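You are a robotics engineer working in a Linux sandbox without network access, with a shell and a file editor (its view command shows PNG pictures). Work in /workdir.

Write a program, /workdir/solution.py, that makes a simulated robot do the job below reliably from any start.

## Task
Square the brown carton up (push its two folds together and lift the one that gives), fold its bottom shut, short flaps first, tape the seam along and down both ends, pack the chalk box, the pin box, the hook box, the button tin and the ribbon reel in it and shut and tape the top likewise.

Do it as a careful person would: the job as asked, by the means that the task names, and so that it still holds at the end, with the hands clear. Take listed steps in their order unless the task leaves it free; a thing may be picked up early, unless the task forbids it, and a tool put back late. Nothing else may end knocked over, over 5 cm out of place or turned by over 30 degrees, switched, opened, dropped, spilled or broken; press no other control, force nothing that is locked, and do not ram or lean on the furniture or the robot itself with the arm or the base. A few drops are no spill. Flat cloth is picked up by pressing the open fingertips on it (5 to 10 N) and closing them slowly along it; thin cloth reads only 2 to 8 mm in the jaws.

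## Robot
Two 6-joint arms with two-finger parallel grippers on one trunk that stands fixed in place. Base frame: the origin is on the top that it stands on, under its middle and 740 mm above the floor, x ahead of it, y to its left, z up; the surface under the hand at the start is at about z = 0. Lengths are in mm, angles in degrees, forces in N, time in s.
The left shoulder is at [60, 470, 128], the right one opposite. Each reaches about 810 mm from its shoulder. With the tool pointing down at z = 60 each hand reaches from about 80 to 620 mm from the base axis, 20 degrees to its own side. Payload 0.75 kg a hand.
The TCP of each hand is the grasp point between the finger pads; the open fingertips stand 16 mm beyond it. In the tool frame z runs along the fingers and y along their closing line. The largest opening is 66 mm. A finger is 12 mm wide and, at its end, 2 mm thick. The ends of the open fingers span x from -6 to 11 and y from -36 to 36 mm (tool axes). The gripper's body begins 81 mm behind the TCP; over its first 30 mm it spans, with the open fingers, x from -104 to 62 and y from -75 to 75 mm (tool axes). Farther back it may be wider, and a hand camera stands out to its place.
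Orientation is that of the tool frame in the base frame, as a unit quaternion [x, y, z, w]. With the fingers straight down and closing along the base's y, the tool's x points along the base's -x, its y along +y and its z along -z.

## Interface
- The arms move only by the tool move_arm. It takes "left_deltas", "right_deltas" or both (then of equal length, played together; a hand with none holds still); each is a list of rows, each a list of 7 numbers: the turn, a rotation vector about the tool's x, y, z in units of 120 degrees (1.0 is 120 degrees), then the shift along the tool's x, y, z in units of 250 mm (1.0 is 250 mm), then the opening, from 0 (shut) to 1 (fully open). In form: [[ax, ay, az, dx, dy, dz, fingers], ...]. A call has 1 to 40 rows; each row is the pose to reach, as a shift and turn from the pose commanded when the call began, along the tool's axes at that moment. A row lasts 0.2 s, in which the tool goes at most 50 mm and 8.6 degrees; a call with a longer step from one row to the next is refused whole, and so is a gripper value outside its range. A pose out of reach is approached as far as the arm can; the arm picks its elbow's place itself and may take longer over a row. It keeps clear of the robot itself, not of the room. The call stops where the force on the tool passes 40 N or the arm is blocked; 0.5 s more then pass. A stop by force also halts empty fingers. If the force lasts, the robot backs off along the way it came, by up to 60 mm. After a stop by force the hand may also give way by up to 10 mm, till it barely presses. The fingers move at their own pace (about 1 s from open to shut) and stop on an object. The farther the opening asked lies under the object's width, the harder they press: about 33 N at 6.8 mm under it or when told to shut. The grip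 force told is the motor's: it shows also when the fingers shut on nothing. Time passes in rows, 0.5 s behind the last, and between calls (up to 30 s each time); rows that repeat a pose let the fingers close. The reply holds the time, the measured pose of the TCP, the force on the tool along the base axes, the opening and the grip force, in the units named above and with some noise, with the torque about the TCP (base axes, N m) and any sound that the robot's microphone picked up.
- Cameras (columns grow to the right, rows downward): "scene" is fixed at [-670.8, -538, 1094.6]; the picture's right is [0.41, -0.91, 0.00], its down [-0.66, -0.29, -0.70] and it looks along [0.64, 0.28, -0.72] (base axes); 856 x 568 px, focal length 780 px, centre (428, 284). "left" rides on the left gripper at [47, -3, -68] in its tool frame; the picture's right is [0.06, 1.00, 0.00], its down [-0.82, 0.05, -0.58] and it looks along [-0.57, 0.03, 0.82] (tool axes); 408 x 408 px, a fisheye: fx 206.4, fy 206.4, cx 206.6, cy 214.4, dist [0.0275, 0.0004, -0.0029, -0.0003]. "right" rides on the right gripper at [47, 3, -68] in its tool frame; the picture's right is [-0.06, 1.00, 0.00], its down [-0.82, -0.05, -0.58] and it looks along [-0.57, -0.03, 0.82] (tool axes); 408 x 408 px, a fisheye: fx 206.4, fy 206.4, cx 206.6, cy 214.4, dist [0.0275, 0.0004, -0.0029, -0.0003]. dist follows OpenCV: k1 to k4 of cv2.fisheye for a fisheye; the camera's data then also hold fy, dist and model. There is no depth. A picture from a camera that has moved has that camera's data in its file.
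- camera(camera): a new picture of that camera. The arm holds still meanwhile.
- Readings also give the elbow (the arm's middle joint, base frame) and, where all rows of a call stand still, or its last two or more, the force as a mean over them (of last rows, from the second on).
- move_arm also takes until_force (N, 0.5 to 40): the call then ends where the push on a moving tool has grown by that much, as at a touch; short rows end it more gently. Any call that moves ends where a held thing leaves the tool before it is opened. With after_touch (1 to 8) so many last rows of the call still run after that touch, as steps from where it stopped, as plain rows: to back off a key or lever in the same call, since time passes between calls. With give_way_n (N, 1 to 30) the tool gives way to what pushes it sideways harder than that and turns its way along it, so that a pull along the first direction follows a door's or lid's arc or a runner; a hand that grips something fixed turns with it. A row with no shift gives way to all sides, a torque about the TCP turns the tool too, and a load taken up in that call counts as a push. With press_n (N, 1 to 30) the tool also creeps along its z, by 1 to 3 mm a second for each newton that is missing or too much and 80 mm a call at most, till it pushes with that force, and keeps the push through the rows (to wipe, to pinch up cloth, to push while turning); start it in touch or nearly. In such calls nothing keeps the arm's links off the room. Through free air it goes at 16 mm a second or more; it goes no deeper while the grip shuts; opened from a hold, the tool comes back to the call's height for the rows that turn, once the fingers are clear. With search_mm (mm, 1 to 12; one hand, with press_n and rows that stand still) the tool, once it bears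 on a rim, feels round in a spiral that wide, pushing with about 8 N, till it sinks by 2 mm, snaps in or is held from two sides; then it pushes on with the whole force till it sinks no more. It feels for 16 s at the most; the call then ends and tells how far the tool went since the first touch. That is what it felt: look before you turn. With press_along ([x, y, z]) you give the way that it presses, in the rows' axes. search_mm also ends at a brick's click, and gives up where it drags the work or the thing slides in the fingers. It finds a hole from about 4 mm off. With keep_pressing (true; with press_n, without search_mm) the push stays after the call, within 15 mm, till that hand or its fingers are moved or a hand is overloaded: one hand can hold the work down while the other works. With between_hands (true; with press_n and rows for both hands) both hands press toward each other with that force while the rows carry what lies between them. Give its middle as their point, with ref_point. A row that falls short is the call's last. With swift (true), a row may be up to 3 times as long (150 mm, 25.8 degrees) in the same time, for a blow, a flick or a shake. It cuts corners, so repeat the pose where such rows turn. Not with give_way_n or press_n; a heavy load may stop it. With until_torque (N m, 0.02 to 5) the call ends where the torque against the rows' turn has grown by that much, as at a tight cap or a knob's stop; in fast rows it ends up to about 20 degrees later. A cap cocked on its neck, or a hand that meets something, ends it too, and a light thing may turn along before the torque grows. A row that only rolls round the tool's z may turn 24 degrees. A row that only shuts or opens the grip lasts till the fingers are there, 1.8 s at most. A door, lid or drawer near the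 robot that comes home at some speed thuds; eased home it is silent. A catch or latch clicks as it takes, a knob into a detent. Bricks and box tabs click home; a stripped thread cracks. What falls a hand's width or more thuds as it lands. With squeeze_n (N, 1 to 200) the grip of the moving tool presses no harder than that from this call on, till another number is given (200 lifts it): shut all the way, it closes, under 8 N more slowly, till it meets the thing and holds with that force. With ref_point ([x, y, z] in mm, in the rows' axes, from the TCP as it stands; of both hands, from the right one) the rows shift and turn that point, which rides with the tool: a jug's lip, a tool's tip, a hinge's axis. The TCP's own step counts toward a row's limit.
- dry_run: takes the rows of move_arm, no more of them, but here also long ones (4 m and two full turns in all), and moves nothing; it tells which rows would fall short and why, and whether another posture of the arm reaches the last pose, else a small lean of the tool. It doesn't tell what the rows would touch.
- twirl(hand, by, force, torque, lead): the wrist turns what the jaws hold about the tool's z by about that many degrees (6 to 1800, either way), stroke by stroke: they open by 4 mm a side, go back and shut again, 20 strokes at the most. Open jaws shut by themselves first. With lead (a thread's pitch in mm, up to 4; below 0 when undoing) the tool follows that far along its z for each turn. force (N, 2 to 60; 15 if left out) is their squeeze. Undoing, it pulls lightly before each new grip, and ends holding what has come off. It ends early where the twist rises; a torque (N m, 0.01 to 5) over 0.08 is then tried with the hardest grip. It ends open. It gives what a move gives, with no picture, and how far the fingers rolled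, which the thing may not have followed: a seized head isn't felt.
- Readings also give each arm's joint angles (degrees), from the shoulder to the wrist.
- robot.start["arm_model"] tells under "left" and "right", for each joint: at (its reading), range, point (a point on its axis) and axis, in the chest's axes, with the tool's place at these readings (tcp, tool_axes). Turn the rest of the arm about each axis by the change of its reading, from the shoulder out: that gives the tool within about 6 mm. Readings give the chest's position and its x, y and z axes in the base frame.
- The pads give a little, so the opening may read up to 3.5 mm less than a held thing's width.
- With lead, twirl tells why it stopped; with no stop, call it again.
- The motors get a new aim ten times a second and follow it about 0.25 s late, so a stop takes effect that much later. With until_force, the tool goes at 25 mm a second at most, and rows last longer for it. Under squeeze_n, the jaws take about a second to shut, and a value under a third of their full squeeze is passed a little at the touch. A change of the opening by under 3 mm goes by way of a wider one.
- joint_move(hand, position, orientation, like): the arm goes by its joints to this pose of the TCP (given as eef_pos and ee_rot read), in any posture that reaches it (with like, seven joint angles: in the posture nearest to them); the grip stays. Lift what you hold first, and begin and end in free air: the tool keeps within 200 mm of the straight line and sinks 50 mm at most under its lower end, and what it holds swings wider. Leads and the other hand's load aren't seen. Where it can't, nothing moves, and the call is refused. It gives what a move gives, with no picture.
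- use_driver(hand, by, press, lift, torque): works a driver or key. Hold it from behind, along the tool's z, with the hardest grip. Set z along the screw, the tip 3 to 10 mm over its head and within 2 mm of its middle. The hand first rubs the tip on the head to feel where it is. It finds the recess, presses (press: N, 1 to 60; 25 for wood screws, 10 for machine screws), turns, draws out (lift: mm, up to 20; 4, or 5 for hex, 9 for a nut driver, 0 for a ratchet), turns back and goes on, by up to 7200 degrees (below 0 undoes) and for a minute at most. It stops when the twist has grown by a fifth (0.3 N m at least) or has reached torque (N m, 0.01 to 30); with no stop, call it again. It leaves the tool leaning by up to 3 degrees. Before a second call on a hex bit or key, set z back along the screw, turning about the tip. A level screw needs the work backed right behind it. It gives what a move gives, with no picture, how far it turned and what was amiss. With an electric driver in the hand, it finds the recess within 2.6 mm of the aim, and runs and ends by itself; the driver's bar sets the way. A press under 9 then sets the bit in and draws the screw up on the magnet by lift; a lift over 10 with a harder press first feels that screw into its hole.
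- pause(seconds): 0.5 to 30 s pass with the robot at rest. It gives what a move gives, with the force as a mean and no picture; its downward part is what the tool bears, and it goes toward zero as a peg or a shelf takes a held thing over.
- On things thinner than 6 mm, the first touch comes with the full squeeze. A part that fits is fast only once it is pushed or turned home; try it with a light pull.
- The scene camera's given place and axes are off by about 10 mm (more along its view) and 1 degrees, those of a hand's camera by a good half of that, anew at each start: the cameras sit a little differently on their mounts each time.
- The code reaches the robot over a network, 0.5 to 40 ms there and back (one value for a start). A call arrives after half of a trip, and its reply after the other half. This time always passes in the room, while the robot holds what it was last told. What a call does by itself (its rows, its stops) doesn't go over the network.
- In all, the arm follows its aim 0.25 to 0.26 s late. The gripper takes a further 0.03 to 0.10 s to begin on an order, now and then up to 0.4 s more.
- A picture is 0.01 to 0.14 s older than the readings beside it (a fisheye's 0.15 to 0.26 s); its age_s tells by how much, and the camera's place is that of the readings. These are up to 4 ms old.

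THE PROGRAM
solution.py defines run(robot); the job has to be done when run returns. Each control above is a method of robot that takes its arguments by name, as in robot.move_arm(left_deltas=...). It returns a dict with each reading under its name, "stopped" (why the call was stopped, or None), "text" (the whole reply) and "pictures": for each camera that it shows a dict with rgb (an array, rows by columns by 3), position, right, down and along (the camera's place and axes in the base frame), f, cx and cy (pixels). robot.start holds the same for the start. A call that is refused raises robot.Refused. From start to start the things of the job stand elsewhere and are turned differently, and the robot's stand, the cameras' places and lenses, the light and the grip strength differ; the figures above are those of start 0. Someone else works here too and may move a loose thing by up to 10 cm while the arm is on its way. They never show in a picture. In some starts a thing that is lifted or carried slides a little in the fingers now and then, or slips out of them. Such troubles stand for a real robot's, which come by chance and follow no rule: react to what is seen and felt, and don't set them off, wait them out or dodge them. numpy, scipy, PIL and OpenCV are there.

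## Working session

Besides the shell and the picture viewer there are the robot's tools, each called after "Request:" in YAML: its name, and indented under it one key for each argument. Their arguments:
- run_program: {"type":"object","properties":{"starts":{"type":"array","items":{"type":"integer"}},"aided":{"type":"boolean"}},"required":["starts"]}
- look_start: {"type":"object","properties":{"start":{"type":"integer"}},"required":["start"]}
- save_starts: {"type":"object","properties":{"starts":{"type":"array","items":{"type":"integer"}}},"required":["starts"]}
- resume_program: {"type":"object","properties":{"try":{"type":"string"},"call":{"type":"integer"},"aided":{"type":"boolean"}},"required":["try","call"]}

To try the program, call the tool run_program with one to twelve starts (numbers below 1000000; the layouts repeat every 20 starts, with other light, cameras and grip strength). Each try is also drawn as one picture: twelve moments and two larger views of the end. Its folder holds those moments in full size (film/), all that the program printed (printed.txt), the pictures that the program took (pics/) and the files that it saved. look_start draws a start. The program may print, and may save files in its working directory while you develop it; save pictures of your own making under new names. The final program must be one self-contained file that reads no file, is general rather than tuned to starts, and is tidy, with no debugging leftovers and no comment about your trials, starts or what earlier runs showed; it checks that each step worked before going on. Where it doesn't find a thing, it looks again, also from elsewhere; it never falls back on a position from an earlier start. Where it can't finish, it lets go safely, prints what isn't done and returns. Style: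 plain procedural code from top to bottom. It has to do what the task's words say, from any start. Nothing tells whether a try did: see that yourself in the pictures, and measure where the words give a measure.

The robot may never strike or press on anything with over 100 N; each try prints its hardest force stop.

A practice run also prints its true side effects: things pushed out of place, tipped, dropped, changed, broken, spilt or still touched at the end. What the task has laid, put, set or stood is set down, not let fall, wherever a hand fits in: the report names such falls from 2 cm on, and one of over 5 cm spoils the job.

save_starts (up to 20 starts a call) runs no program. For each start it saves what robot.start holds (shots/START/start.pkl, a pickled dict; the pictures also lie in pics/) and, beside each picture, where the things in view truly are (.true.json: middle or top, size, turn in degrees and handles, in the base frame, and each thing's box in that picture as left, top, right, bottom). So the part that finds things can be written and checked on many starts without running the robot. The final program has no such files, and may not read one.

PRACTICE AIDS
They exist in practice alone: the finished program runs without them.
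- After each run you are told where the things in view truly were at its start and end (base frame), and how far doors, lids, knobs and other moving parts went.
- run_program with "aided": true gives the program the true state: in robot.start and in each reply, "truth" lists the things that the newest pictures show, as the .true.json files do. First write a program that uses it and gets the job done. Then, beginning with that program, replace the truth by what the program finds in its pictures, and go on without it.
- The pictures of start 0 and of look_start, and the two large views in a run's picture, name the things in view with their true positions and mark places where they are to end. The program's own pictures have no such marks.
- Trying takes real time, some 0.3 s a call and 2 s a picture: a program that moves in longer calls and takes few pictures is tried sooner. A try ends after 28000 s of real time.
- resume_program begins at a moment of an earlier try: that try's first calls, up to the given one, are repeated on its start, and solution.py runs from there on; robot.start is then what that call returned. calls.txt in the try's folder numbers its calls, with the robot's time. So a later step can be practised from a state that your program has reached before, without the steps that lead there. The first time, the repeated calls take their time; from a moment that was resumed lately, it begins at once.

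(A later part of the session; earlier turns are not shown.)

```bash
cd /workdir && cat src/p3.py
```

```text
# ---------------------------------------------------------------- sliding things about

WORK = placed(200, -20, 15)  # where both hands reach the carton and the tape gun passes the camera pole
STATIONS = [(x, y) for x in range(130, 251, 15) for y in range(180, 331, 15)]  # for the board, left of the carton


def drag(ways, force):
    """Presses the fingertips of one or both hands on a thing and slides it along their ways. It takes two hands to turn it."""
    swing(**{hand: shifted(way[0], Z * 70) for hand, way in ways.items()})
    move(**{hand: shifted(way[0], Z * 20) for hand, way in ways.items()})
    settle(*ways)
    for hand in ways:
        touch(hand, -Z, 45)
    give = {hand: Z * (rig.aim[hand].p[2] - way[0].p[2]) for hand, way in ways.items()}
    if max(offset[2] for offset in give.values()) < 14:
        paths = {hand: ways[hand][:1] * 3 + path + path[-1:] * 2 for hand, path in in_steps(ways, 30, 6).items()}
        for step in range(1, min(len(path) for path in paths.values())):
            for hand, path in paths.items():
                softness = min(1.2, (np.linalg.norm(level(path[step].p - SHOULDER[hand])) / 420) ** 2)
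                give[hand] = (give[hand] + 0.7 * level(path[step - 1].p - pose_of(hand).p) * (step > 2)
                              - Z * softness * np.clip(force - force_on(hand)[2], -10, 10))
            move(**{hand: shifted(path[step], give[hand]) for hand, path in paths.items()}, mm=15, deg=3)
    move(**{hand: [Pose(pose_of(hand).p + Z * rise, rig.aim[hand].R) for rise in (5, 70)] for hand in ways})


def fingers_on(hand, pose, spot, side):
    """Fingertips on a spot of a thing with the camera towards one of its sides; they slant where that helps the arm."""
    point, side = local(pose, *spot), pose.R @ side
    inward = level(SHOULDER[hand] - point)
    slant = np.interp(np.linalg.norm(inward), [170, 300, 500, 600], [22, 0, 0, -18]) * (side @ unit(inward))
    return tips_at(point, slanted(side, slant, side))


def slide(hand, spot, side, way, opening, force):
    """Drags a thing by one spot through a list of its poses."""
    rig.opening[hand] = opening
    drag({hand: [fingers_on(hand, pose, spot, side) for pose in way]}, force)


def towards_shoulder(hand, pose, spot):
    return pose.R.T @ unit(level(SHOULDER[hand] - local(pose, *spot)))


def gap_to(name, item, points):
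    """Level distance of points from an item's outline."""
    size = ITEMS[name]
    offset = ((points - item.p) @ item.R)[..., :2]
    if size.round:
        return np.linalg.norm(offset, axis=-1) - size.width / 2
    beyond = np.abs(offset) - [size.length / 2, size.width / 2]
    return np.linalg.norm(np.maximum(beyond, 0), axis=-1) + np.minimum(beyond.max(axis=-1), 0)


def free_spot(board, items, way):
    """A place on the board with room for two fingertips, from which a pull does not turn it; and the camera's side."""
    side = Y * np.sign(board.R[:, 1] @ (Y - X))
    travel = board.R.T @ (way[-1].p - board.p)

    def worth(spot):
        tips = spot + np.outer([-32, 32], X)
        room = [(BOARD[:2] - np.abs(tips[:, :2])).min() + 10, 24]
        room += [gap_to(name, item, board.p + tips @ board.R.T).min() for name, item in items.items()]
        return min(room) - 0.001 * abs(np.cross(spot, travel)[2]) - 0.01 * np.linalg.norm(spot[:2])

    def arm_room(spot):
        poses = [shifted(fingers_on(LEFT, pose, spot, side), Z * 70) for pose in way]
        return min(0, *[min(2 * joint_room(LEFT, pose) - 6, base_room(LEFT, pose)) for pose in poses])

    spots = sorted((np.array([x, y, BOARD[2]]) for x in range(-100, 101, 10) for y in range(-70, 71, 5)), key=worth)
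    return max(spots[-100:], key=lambda spot: worth(spot) + arm_room(spot)), side


def carried(items, board, place):
    """Where the items come to lie when the board is moved."""
    R = place.R @ board.R.T
    return {name: Pose(place.p + R @ (item.p - board.p), R @ item.R) if item.p[2] > 0 else item for name, item in items.items()}


def outline(pose, first, last, half_width):
    corners = [local(pose, x, y * half_width) for x, y in ((first, -1), (last, -1), (last, 1), (first, 1), (first, -1))]
    return np.vstack([np.linspace(*side, 12) for side in zip(corners, corners[1:])])


def board_room(board, items, taken):
    """The board's least clearance from the points taken, the pole, the left arm's base and the back of the table."""
    beyond = np.abs((np.vstack([taken, [[48, 0, 0], [34, 34, 0], [0, 48, 0]]]) - board.p) @ board.R)[:, :2] - BOARD[:2]
    edge = outline(board, -BOARD[0], BOARD[0], BOARD[1])
    room = [beyond.max(axis=1).min(), (np.interp(edge[:, 1], [190, 260], [375, 320]) - edge[:, 0]).min()]
    return min(room + [gap_to(name, item, SHOULDER[LEFT]) - 95 for name, item in items.items()])


def slide_board(board, items, worth, enough, stations):
    """Slides the board to where it is worth most, till it is worth enough; returns it and the items as they then lie."""
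    for attempt in range(5):
        places = [placed(x, y, yaw_of(board)) for x, y in stations]
        if worth(board, items) > enough:
            return board, items
        goal = max(places, key=lambda place: worth(place, carried(items, board, place)) - 0.02 * apart(place, board)[0])
        if worth(board, items) > worth(goal, carried(items, board, goal)) - 4 - 3 * attempt:
            return board, items
        way = [board, goal]
        if apart(board, goal)[0] > 150:
            low = min(way, key=lambda pose: pose.p[1])
            way.insert(1, placed(min(low.p[0], 215), max(low.p[1], 110), yaw_of(board)))
        slide(LEFT, *free_spot(board, items, way), way, 62, 18)
        board, items = see_goods(goal, items)
    raise Trouble('the board does not slide to its place')


def clear_board(board, items):
    """Makes room for squaring the carton up."""
    taken = np.vstack([outline(SQUARING, -140, 260, 122), outline(WORK, -HALF_LENGTH, HALF_LENGTH, HALF_WIDTH + 30)])
    return slide_board(board, items, lambda place, goods: min(25, board_room(place, goods, taken)), 8, STATIONS)[0]


def return_board(home, board):
    slide_board(*see_goods(board, []), lambda place, items: -apart(place, home)[0], -15, [home.p[:2]])


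# ---------------------------------------------------------------- squaring up

SQUARING = placed(183, -45, -121)  # the wall that lies on the table, with the flat carton between pole and leaflet


def bring_sleeve(sleeve):
    """Slides the flat carton, whose x runs from its left fold to its right one, to where it is squared up."""
    for attempt in range(5):
        distance, angle = apart(sleeve, SQUARING)
        if distance < 9 + 2 * attempt and angle < 4 + attempt:
            return sleeve
        if sleeve.p[1] < -230:
            way = [sleeve, placed(70 + 0.4 * sleeve.p[0], -205, yaw_of(sleeve))]
            spot = [-35, 0, 12]
            slide(RIGHT, spot, towards_shoulder(RIGHT, sleeve, spot), way, FULL_OPENING, 10)
        else:
            way = [sleeve, SQUARING]
            if sleeve.p[1] < -140:
                way.insert(1, placed(148, -130, (yaw_of(sleeve) + 3 * yaw_of(SQUARING)) / 4))
            rig.opening.update(left=0, right=0)
            drag({LEFT: [tips_at(local(pose, -90, 5, 9), SQUARING.R @ slanted(X, 33, -X)) for pose in way],
                  RIGHT: [tips_at(local(pose, 65, 60, 13), SQUARING.R @ slanted(X, 3, X)) for pose in way]}, 10)
            nudge(LEFT, Z * 80 + Y * 130)
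        sleeve, _ = see_sleeve(way[-1], [2])
    raise Trouble('the flat carton does not slide to its place')


def squeeze_folds(u, start, force):
    """The right hand pushes the carton against the left one, keeping its height and line, till it bears with a force."""
    backstop = pose_of(LEFT).p
    for _ in range(24):
        off = start.p - pose_of(RIGHT).p
        push = force_on(RIGHT) @ u
        if push > force:
            return True
        given, backstop = level(backstop - pose_of(LEFT).p), pose_of(LEFT).p
        move(left=shifted(rig.aim[LEFT], given * 2 + u * 1.5 * (push > 5)),
             right=shifted(rig.aim[RIGHT], -u * (3 if push > 5 else 6) + (off - u * (off @ u)) * 0.8), mm=5)
    return False


def lift_fold(force):
    """Lifts the right fold round the left one, keeping up the squeeze, till it gives; else lays it down again."""
    span, way_back = np.linalg.norm(tips_of(RIGHT) - tips_of(LEFT)), []
    for _ in range(16):
        line = tips_of(RIGHT) - tips_of(LEFT)
        if np.linalg.norm(line) < span - 7:
            return True
        along = unit(line)
        way_back.insert(0, Pose(pose_of(RIGHT).p - along * 6, rig.aim[RIGHT].R))
        nudge(RIGHT, unit(Z - along * along[2]) * 12 - along * np.clip(force - force_on(RIGHT) @ along, -4, 4) * 0.7, mm=7)
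    move(right=way_back, mm=15)
    return False


def open_sleeve(sleeve, angle, height):
    """Pushes the two folds together and lifts the right one till the walls stand about square. Returns the right hinge.

    A flat carton gives most readily where the right fingertip meets it at the height of the crease."""
    u, v = sleeve.R[:, 0], sleeve.R[:, 1]
    flat = angle < 8
    left = tips_at(local(sleeve, -126, -12), slanted(u, 42, -v))
    right = tips_at(local(sleeve, 132 + 151 * cos(angle), -12, 0 if flat else 151 * sin(angle) - 3), slanted(-u, 4, u))
    rig.opening.update(left=0, right=0)
    swing(left=shifted(left, Z * 100), right=shifted(right, Z * 100))
    move(left=shifted(left, Z * 25), right=shifted(right, Z * 25))
    settle(LEFT, RIGHT)
    touch(LEFT, -Z, 45)
    left = Pose(left.p + Z * (pose_of(LEFT).p[2] - 4 - left.p[2]), left.R)
    if flat:
        touch(RIGHT, -Z, 45)
        right = Pose(right.p + Z * (pose_of(RIGHT).p[2] + height - right.p[2]), right.R)
    move(left=left, right=right, hold=1)
    settle(RIGHT)
    squeezed = squeeze_folds(u, right, 23 if flat else 5)
    fold = Pose(pose_of(RIGHT).p - level(pose_of(LEFT).p), right.R)
    if not squeezed or flat and not lift_fold(26):
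        move(**{hand: [Pose(pose_of(hand).p + u * away + Z * rise, rig.aim[hand].R) for rise in (3, 100)]
                for hand, away in ((LEFT, -6), (RIGHT, 6))}, mm=20)
        return None
    backstop, reached = level(pose_of(LEFT).p), np.degrees(np.arcsin(min(1, tips_of(RIGHT)[2] / 150)))
    left = Pose(backstop + Z * left.p[2] + u * 6, left.R)
    for now in [step for step in (20, 30, 45, 60, 75) if step > reached + 5] + [84]:
        arc = 150 * (u * (cos(now) - cos(angle)) + Z * (sin(now) - sin(angle)))
        move(left=left, right=shifted(fold, backstop + arc - u * 6), mm=8, hold=1)
    return level(pose_of(LEFT).p) + u * 238


def overbend(hinge, u):
    """Leans the walls over as far as they go, so that they spring back to square. Returns where the right hinge ends."""
    R = slanted(u, 26, u)

    def at(angle, sink):
        return tips_at(hinge + 153 * (u * cos(angle) + Z * sin(angle)) + u * 6 - Z * (6 + sink), R)

    move(right=[at(90, 0), at(97, 8)], deg=4, mm=8, hold=1)
    out = shifted(rig.aim[LEFT], Z * 40 - u * 30)
    move(left=[out, shifted(out, Z * 130 - u * 80)], mm=20)
    move(right=[at(105, 10), at(115, 10)], mm=8)
    move(right=[at(125, 10), at(135, 10), at(150, 10)], mm=5, until_force=15)
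    hinge = level(pose_of(RIGHT).p + R[:, 2] * 16) + u * 102
    wait(25)
    move(right=[at(angle, min(8, (angle - 110) / 2)) for angle in (130, 120, 110, 100, 88, 76)], mm=10)
    nudge(RIGHT, Z * 80 + u * 20)
    return hinge


def square_up():
    """Returns the pose of the wall that the opened carton lies on."""
    sleeve, angle = see_sleeve(placed(150, -270, -100), [2], sure=False)
    for height in (7.5, 5, 9, 7, 3):
        if angle < 8:
            sleeve = bring_sleeve(sleeve)
        u = sleeve.R[:, 0]
        hinge = open_sleeve(sleeve, angle, height)
        if hinge is not None:
            sleeve = Pose(overbend(hinge, u) - u * 112, sleeve.R)
        sleeve, angle = see_sleeve(sleeve, [2, 25, 55] if hinge is None else [90, 55, 25, 2])
        if abs(angle - 92) < 12:
            return sleeve
    raise Trouble('the carton does not stay square')


def push_past_pole(sleeve):
    """Pushes the opened carton along till the right hand can get at its bottom flaps."""
    u = sleeve.R[:, 0]
    travel = (sleeve.p[1] + 160) / -u[1]
    start = tips_at(local(sleeve, -134, 0, 35), slanted(u, 43, -u))
    rig.opening[LEFT] = FULL_OPENING
    swing(left=shifted(start, Z * 60 - u * 20))
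    move(left=start)
    settle(LEFT)
    nudge(LEFT, u * (travel + 18), mm=12, hold=1)
    nudge(LEFT, Z * 110 + Y * 230 + X * 60)
    return see_sleeve(shifted(sleeve, u * travel), [85])


def stand_on_top(sleeve, angle):
    """Takes the lying carton by its upper bottom flap and stands it at the work place, bottom up."""
    centre = local(sleeve, 151 * cos(angle), 0, 151 * sin(angle) - 73)
    hold = np.array([20., -100., 77.])
    grip = pointing([-sin(35) * cos(12), cos(35) * cos(12), -sin(12)], X)
    grasp = Pose(centre + sleeve.R @ hold, sleeve.R @ grip)
    before = shifted(grasp, grasp.R[:, 2] * -70)
    rig.opening[RIGHT] = FULL_OPENING
    swing(right=shifted(before, Z * 50 - Y * 40))
    move(right=before)
    settle(RIGHT)
    move(right=grasp, hold=1)
    set_jaws(RIGHT, 0, squeeze_n=200)
    swivel = wrapped(yaw_of(WORK) + 180 - yaw_of(sleeve))
    path = []
    for tipped, moved, turned in ((20, 0, 0), (45, 0.1, 0), (70, 0.4, 0), (90, 0.8, 0.2), (90, 1, 0.6), (90, 1, 1)):
        R = turn(Z, swivel * turned) @ sleeve.R @ turn(X, -tipped)
        point = sleeve.p + (WORK.p - sleeve.p) * moved + Z * (120 * sin(tipped) + 79 * cos(tipped) + 20)
        path.append(Pose(point + R @ hold, R @ turn(X, min(12, tipped / 5)) @ grip))
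    move(right=path, mm=20, deg=6)
    settle(RIGHT)
    nudge(RIGHT, -Z * 20, mm=6, hold=1)
    set_jaws(RIGHT, 40)
    nudge(RIGHT, Z * 70)


# ---------------------------------------------------------------- flaps

def on_both_sides(at, steps):
    """Poses for both hands; side is 1 for the left hand and -1 for the right one."""
    return {hand: [at(side, *np.atleast_1d(step)) for step in steps] for hand, side in ((LEFT, 1), (RIGHT, -1))}


def swing_both(at, step):
    swing(**{hand: way[0] for hand, way in on_both_sides(at, [step]).items()})


def spread_long_flaps(box, middle, last):
    """Bends them outwards, which makes room for the hands. Each open hand straddles a flap."""
    def at(side, angle, rise=0):
        out = box.R[:, 1] * side
        tip = (local(box, 0, 73 * side, middle + LONG_CREASE + rise)
               + 45 * (Z * cos(angle) + out * sin(angle)) + 3 * (Z * sin(angle) - out * cos(angle)))
        return tips_at(tip + 33 * (out * cos(10) - Z * sin(10)), slanted(-out, 10, box.R[:, 0]))

    rig.opening.update(left=FULL_OPENING, right=FULL_OPENING)
    swing_both(at, (-25, 70))
    move(**on_both_sides(at, [(-25, 50)]))
    settle(LEFT, RIGHT)
    move(**on_both_sides(at, [(-25, 5)]), mm=15)
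    settle(LEFT, RIGHT)
    move(**on_both_sides(at, np.linspace(-10, last, 8)), mm=7, hold=1)
    wait(2)
    move(**on_both_sides(at, [last - 25, last - 50, (last - 65, 20), (last - 65, 80)]), mm=15)


# fingertips on their way round a short flap: inwards from the crease, height over it, slant of the hand. At first the
# finger's back overhangs the flap's edge like a wedge, which presses the carton on the table.
SHORT_FLAP_ARC = [(-45, 54, -20), (-22, 50, -20), (0, 40, -20), (16, 30, -12), (32, 17, 2), (42, 2, 16), (43, -14, 16),
                  (34, -30, 10), (22, -40, 4)]


def fold_short_flaps(box, middle, seconds):
    """Both at once, and far down into the carton, so that they spring back level."""
    def at(side, inwards, height, slant):
        out, own = box.R[:, 0] * side, box.R[:, 1] * side
        return tips_at(local(box, (110 - inwards) * side, 0, middle + SHORT_CREASE + height),
                       pointing(-Z - out * tan(slant) - own * tan(19), own))

    rig.opening.update(left=0, right=0)
    swing_both(at, (-40, 115, -20))
    move(**on_both_sides(at, SHORT_FLAP_ARC[:1]))
    settle(LEFT, RIGHT)
    follow(**on_both_sides(at, SHORT_FLAP_ARC[1:]))
    wait(seconds)
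    move(**on_both_sides(at, [(34, -25, 10), (44, 0, 14), (44, 40, 14), (30, 115, 0)]), mm=12)


def bring_to_work(box, middle, flaps):
    """Both hands pinch the spread long flaps and slide the carton to the work place. The left hand keeps its hold."""
    def at(side, place, angles, back=0):
        out, angle = place.R[:, 1] * side, -angles[0 if side > 0 else 1]
        R = slanted(-out, 20, place.R[:, 0])
        return Pose(local(place, 0, 77 * side, middle + LONG_CREASE) + (Z * cos(angle) + out * sin(angle)) * 54 - R[:, 2] * back, R)

    def both(*where):
        return {LEFT: [at(1, *where)], RIGHT: [at(-1, *where)]}

    rig.opening.update(left=56, right=56)
    swing(at(1, box, flaps, 75), at(-1, box, flaps, 75))
    move(**both(box, flaps, 48))
    settle(LEFT, RIGHT)
    move(**both(box, flaps), mm=15)
    move(**both(box, (-20, -20)), mm=8, hold=1)
    settle(LEFT, RIGHT)
    rig.opening.update(left=0, right=0)
    play({hand: [rig.aim[hand]] for hand in SHOULDER}, hold=5, squeeze_n=200)
    follow(**{hand: way * 3 for hand, way in both(WORK, (-20, -20)).items()}, deg=3)
    let_go_of_flap(RIGHT)
    nudge(LEFT, -Z * 6)


def let_go_of_flap(hand):
    set_jaws(hand, 40)
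    nudge(hand, rig.aim[hand].R[:, 2] * -70)


# fingertips on their way round a long flap: distance from the seam, height over the crease, slant of the hand
LONG_FLAP_ARC = [(168, -5, 15), (148, 2, 18), (135, 22, 22), (112, 42, 28), (88, 54, 34), (64, 54, 42), (44, 42, 50),
                 (34, 24, 56), (32, 10, 56), (32, -2, 56)]


def fold_long_flaps(middle):
    """One after the other, while the other hand holds the carton. The right hand stays on its flap."""
    def at(side, across, height, slant):
        out = WORK.R[:, 1] * side
        R = slanted(-out, min(slant, 33) if side > 0 else slant, out)
        return tips_at(local(WORK, 10, across * side, middle + LONG_CREASE + height), R)

    for hand, side in ((RIGHT, -1), (LEFT, 1)):
        if hand == LEFT:
            let_go_of_flap(LEFT)
        rig.opening[hand] = 56
        swing(**{hand: at(side, 175, 110, 15)})
        move(**{hand: at(side, *LONG_FLAP_ARC[0])})
        settle(hand)
        move(**{hand: [at(side, *step) for step in LONG_FLAP_ARC]}, mm=8, deg=3, hold=1)
        press_down(hand, 14 if hand == RIGHT else 6)
    wait(5)
    move(left=[at(1, *step) for step in LONG_FLAP_ARC[-2:-6:-1] + [(88, 80, 34)]], mm=15)


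def hold_long_flaps(box, middle):
    """The left hand takes over both flaps, one finger on each, at the near end."""
    a, b = box.R[:, 0], box.R[:, 1]
    back, across = b * sin(25) - a * cos(25), a * sin(25) + b * cos(25)

    def at(angle, rise=0):
        tip = (local(box, -68, 75, middle + LONG_CREASE + rise) - across * 26
               + 52 * (Z * cos(angle) - b * sin(angle)) + 8 * (b * cos(angle) + Z * sin(angle)))
        return tips_at(tip, slanted(-back, 30, back))

    rig.opening[LEFT] = 50
    swing(left=at(10, 45))
    move(left=at(25, 20))
    settle(LEFT)
    move(left=[at(45), at(70), at(90), at(90, -20)], mm=8, hold=1)
    away = shifted(rig.aim[RIGHT], Z * 50 - b * 50)
    move(right=[away, shifted(away, Z * 60 - b * 80)])


# ---------------------------------------------------------------- the tape gun

def in_reach(hand, poses):
    return 'fall short' not in rig.robot.dry_run(**{hand + '_deltas': rows_for(hand, poses)})['text']


def take_gun():
    """Returns where the gun lay."""
    gun = see_gun(placed(50, -680, 0), sure=False)
    for _ in range(3):
        grasp = gun_grasp(gun)
        swing(right=shifted(grasp, Z * 130))
        if in_reach(RIGHT, [shifted(grasp, Y * 8)]):
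            break
        goal = shifted(gun, -Y * 20)
        spot = HUB + Z * 54
        slide(RIGHT, spot, towards_shoulder(RIGHT, gun, spot), [gun, goal], 50, 14)
        gun = see_gun(goal)
    rig.opening[RIGHT] = 58
    move(right=shifted(grasp, Z * 40))
    settle(RIGHT)
    move(right=grasp, hold=1)
    settle(RIGHT)
    set_jaws(RIGHT, 0, squeeze_n=200)
    nudge(RIGHT, Z * 150, mm=15)
    return gun


def put_gun(gun):
    grasp = gun_grasp(gun)
    swing(right=shifted(grasp, Z * 190))
    move(right=shifted(grasp, Z * 70), hold=1)
    settle(RIGHT)
    move(right=grasp, mm=8, hold=1)
    settle(RIGHT)
    set_jaws(RIGHT, 54)
    nudge(RIGHT, Z * 120)


# the roller's aim: along the seam, over the lid, and how far the gun leans towards its way. The aim lies
# inside the carton; the arm's give turns that into the pressure that makes the tape stick.
UP_FAR_END = [(140, -50, 5), (100, -50, 5), (85, -50, 5), (88, -25, 5), (90, 0, 5), (90, 14, 5), (75, 14, 8), (60, 0, 10),
              (40, -12, 10), (0, -12, 10)]
DOWN_NEAR_END = [(-40, -15, 20), (-80, -15, 36), (-100, -10, 50), (-108, -2, 55), (-124, -2, 55), (-122, -10, 55),
                 (-112, -18, 55), (-100, -26, 55), (-92, -36, 55), (-90, -50, 55)]


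def tape_seam(box, middle):
    a, b = box.R[:, 0], box.R[:, 1]
    grip = see_grip()

    def at(along, height, lean):
        roller = Pose(local(box, along, 0, middle + LID + height), turn(b, -lean) @ np.column_stack([-Z, a, -b]))
        return chained(roller, inverse(Pose(local(grip, *ROLLER), grip.R)))

    nudge(RIGHT, Z * 120)
    swing(right=shifted(at(60, 150, 30), -Y * 230))
    move(right=[at(150, 40, 28), at(160, -10, 20), at(150, -45, 12)], hold=1)
    settle(RIGHT)
    grip = see_grip()
    move(right=[at(*step) for step in UP_FAR_END], mm=7, deg=2.5, hold=1)
    back = b * cos(30) + a * sin(30)
    side_hold = tips_at(local(box, -20, 58, middle + LID + 3), slanted(-back, 48, back))
    lifted = shifted(rig.aim[LEFT], Z * 50)
    rig.opening[LEFT] = 30
    move(left=[lifted, shifted(lifted, b * 90), shifted(side_hold, Z * 40), shifted(side_hold, Z * 15)])
    settle(LEFT)
    move(left=shifted(side_hold, -Z * 22), mm=8, hold=1)
    move(right=[at(*step) for step in DOWN_NEAR_END], mm=7, deg=2.5, hold=1)
    for lean in (50, 46, 42, 38, 34, 30):
        move(right=at(-90, -50, lean), deg=2, hold=1)
        if 'snap' in rig.reading['text']:
            break
    nudge(RIGHT, -a * 50 - b * 15, mm=10)
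    nudge(RIGHT, Z * 90 - b * 70, mm=15)
    lifted = shifted(rig.aim[LEFT], Z * 40)
    move(left=[lifted, shifted(lifted, Z * 50 + X * 80 + Y * 40)])
    nudge(RIGHT, X * 100 - Y * 130 + Z * 20)


def shut_and_tape(middle, spread):
    box, _ = see_carton(WORK, middle, (spread, spread, 0, 0))
    fold_short_flaps(box, middle, 12)
    box, flaps = see_carton(box, middle, (spread, spread, 92, 92))
    bring_to_work(box, middle, flaps)
    fold_long_flaps(middle)
    box, _ = see_carton(WORK, middle, (50, 88, 92, 92), [LEFT])
    hold_long_flaps(box, middle)
    box, _ = see_carton(box, middle, (88, 88, 92, 92), [RIGHT])
    gun = take_gun()
    tape_seam(box, middle)
    put_gun(gun)
    return see_carton(WORK, middle, (88, 88, 92, 92))[0]


# ---------------------------------------------------------------- turning over and carrying

def turn_over(box):
    """Pinches the long walls between one left and two right fingertips and rolls the carton about that line."""
    def both(angle, height, share, gap):
        place = between(box, WORK, share)
        a, b = place.R[:, 0], place.R[:, 1]
        centre = local(place, 12 * sin(angle), 0, height)
        pivot = pointing(-b - Z * tan(35) - a * tan(25), -Z) @ turn(Z, 240)
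        up, pitch = turn(b, -angle) @ (Z * cos(15) - a * sin(15)), 32 * cos(angle)
        roller = pointing(b * cos(pitch) - up * sin(pitch), up)
        return tips_at(centre + b * (82 + gap), pivot), tips_at(centre - b * (82 + gap), roller)

    def go(*stages, **options):
        left, right = zip(*[both(*stage) for stage in stages])
        move(left=list(left), right=list(right), **options)

    rig.opening.update(left=0, right=FULL_OPENING)
    swing(*[shifted(pose, Z * 60) for pose in both(0, 130, 0, 22)])
    go((0, 115, 0, 25), (0, 115, 0, 15))
    settle(LEFT, RIGHT)
    go((0, 115, 0, -9), mm=5, hold=1)
    go(*[(angle, height, share, -9) for angle, height, share in (
        (0, 150, 0), (15, 180, 0.2), (45, 190, 0.4), (90, 190, 0.6), (135, 190, 0.8), (165, 120, 1), (180, 80, 1))], mm=15, deg=6)
    go((180, 50, 1, -9), mm=6, hold=1)
    go((180, 55, 1, 20), mm=8)
    go((180, 190, 1, 30))


def clear_carton(box):
    """Slides the packed carton between both hands to the right, off the board's place."""
    def both(place, gap, height=55):
        b = place.R[:, 1]
        return (tips_at(local(place, 0, HALF_WIDTH + 5 + gap, height), slanted(-b, np.interp(place.p[1], [-140, -35], [62, 25]), b)),
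                tips_at(local(place, 0, -HALF_WIDTH - 7 - gap, height), slanted(b, 15, -b)))

    def go(*stages, **options):
        left, right = zip(*[both(*stage) for stage in stages])
        move(left=list(left), right=list(right), **options)

    way = [placed(180, -25, 15), placed(177, -35, -15), placed(155, -140, -15), placed(165, -255, -5)]
    rig.opening.update(left=FULL_OPENING, right=FULL_OPENING)
    swing(*both(box, 15, 130))
    go((box, 15))
    settle(LEFT, RIGHT)
    go((box, -4), mm=5)
    go(*[(place, -4) for place in way], mm=12, deg=3, hold=1)
    go((way[-1], 6, 60), (way[-1], 6, 160), mm=15)
    return way[-1]


# ---------------------------------------------------------------- packing

def grasp_room(name, grasp, items, box):
    """The least clearance of a grasp: from the arm's limits and base, the other items and the carton's flaps."""
    half = ITEMS[name].width / 2 + 18
    fingers = grasp.p + np.array([[x, y, 0] for x in (-10, 10) for y in (-half, half)]) @ grasp.R.T
    offset = np.abs((grasp.p + HAND_CORNERS @ grasp.R.T - box.p) @ box.R)
    room = [2 * joint_room(LEFT, shifted(grasp, Z * rise)) for rise in (0, 45)]
    room.append(base_room(LEFT, grasp) + 12)
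    room.append((offset - [HALF_LENGTH, 135, 165]).max(axis=1).min())
    room += [gap_to(other, item, fingers).min() + 8 for other, item in items.items() if other != name]
    return min(room)


def item_grasp(item, bracket_side, lean):
    out = turn(Z, bracket_side)[:, 0]
    return Pose(item.p + Z * 24 - out * 8 * sin(lean), slanted(out, lean, -out))


def best_grasp(name, items, box):
    """Returns the clearance, the compass direction of the hand's bracket and the lean."""
    item = items[name]
    sides = range(0, 360, 20) if ITEMS[name].round else (yaw_of(item), yaw_of(item) + 180)
    return max((min(grasp_room(name, item_grasp(item, side, lean), items, box), 22 - abs(lean - 22) / 10), side, lean)
               for side in sides for lean in (16, 22, 28))


def pick(name, item, side, lean):
    size = ITEMS[name]
    rig.opening[LEFT] = min(FULL_OPENING, size.width + 18)
    grasp = item_grasp(item, side, lean)
    swing(left=Pose(np.array([245., 185., 200.]), grasp.R))
    move(left=shifted(grasp, Z * 45), hold=1)
    settle(LEFT)
    seen = fit_item([look(LEFT)], name, item, 20).pose
    if not size.round:
        side += wrapped(yaw_of(seen) - yaw_of(item), 180)
    grasp = item_grasp(seen, side, lean)
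    move(left=shifted(grasp, Z * 30), hold=1)
    settle(LEFT)
    touch(LEFT, -Z, 50)
    rig.aim[LEFT] = Pose(pose_of(LEFT).p, grasp.R)
    nudge(LEFT, Z * 3)
    height = pose_of(LEFT).p[2] - item.p[2]
    set_jaws(LEFT, 0, squeeze_n=20)
    nudge(LEFT, Z * 45, mm=15)
    return height


def place(name, box, floor, hang, lean):
    """Boxes are stacked right of the middle and round things left of it, clear of where the short flaps swing."""
    size = ITEMS[name]
    across = 33 if size.round else -31
    side = yaw_of(box) + (90 - 25 if size.round else -90)
    out = turn(Z, side)[:, 0]
    goal = Pose(local(box, 0, across, floor + hang) - out * 8 * sin(lean), slanted(out, lean, -out))
    above = Pose(local(box, 0, across * 0.6, 205), slanted(out, 5, -out))
    move(left=Pose(np.array([245., 185., 205.]), rig.aim[LEFT].R))
    swing(left=above)
    move(left=Pose(local(box, 0, across * 0.7, 130), slanted(out, 10, -out)), hold=1)
    settle(LEFT)
    move(left=shifted(goal, Z * 22), mm=12, hold=1)
    settle(LEFT)
    touch(LEFT, -Z, 40)
    rig.aim[LEFT] = Pose(pose_of(LEFT).p, goal.R)
    nudge(LEFT, Z)
    set_jaws(LEFT, min(FULL_OPENING, size.width + 14))
    move(left=[shifted(rig.aim[LEFT], Z * 50 - out * 8), above], mm=20)


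def pack(box, board):
    floors = {True: 6., False: 6.}
    taken = outline(box, -HALF_LENGTH, HALF_LENGTH, HALF_WIDTH + 10)
    for count, (name, size) in enumerate(ITEMS.items()):
        def worth(place, items):
            room = min(25, board_room(place, items, taken))
            return room if room < 3 else min(room + 10, best_grasp(name, items, box)[0])

        board, items = slide_board(*see_goods(board, list(ITEMS)[count:]), worth, 8, STATIONS)
        items[name] = see_item(name, items[name], board)
        _, side, lean = best_grasp(name, items, box)
        hang = pick(name, items[name], side, lean)
        place(name, box, floors[size.round], hang, lean)
        floors[size.round] += size.height
    return board


# ---------------------------------------------------------------- the job

def run(robot):
    connect(robot)
    calibrate()
    home, items = see_goods(placed(240, 100, 0), ITEMS, sure=False)
    board = clear_board(home, items)
    stand_on_top(*push_past_pole(square_up()))
    spread_long_flaps(see_carton(WORK, BOTTOM_UP, (0, 0, 0, 0))[0], BOTTOM_UP, 85)
    box = shut_and_tape(BOTTOM_UP, -30)
    turn_over(box)
    box, _ = see_carton(WORK, UPRIGHT, (-8, -8, -8, -8))
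    spread_long_flaps(box, UPRIGHT, 110)
    box, _ = see_carton(box, UPRIGHT, (-45, -45, -8, -8))
    swing(right=Pose(np.array([230., -400., 280.]), DOWN))
    board = pack(box, board)
    box = shut_and_tape(UPRIGHT, -45)
    clear_carton(box)
    return_board(home, board)
```

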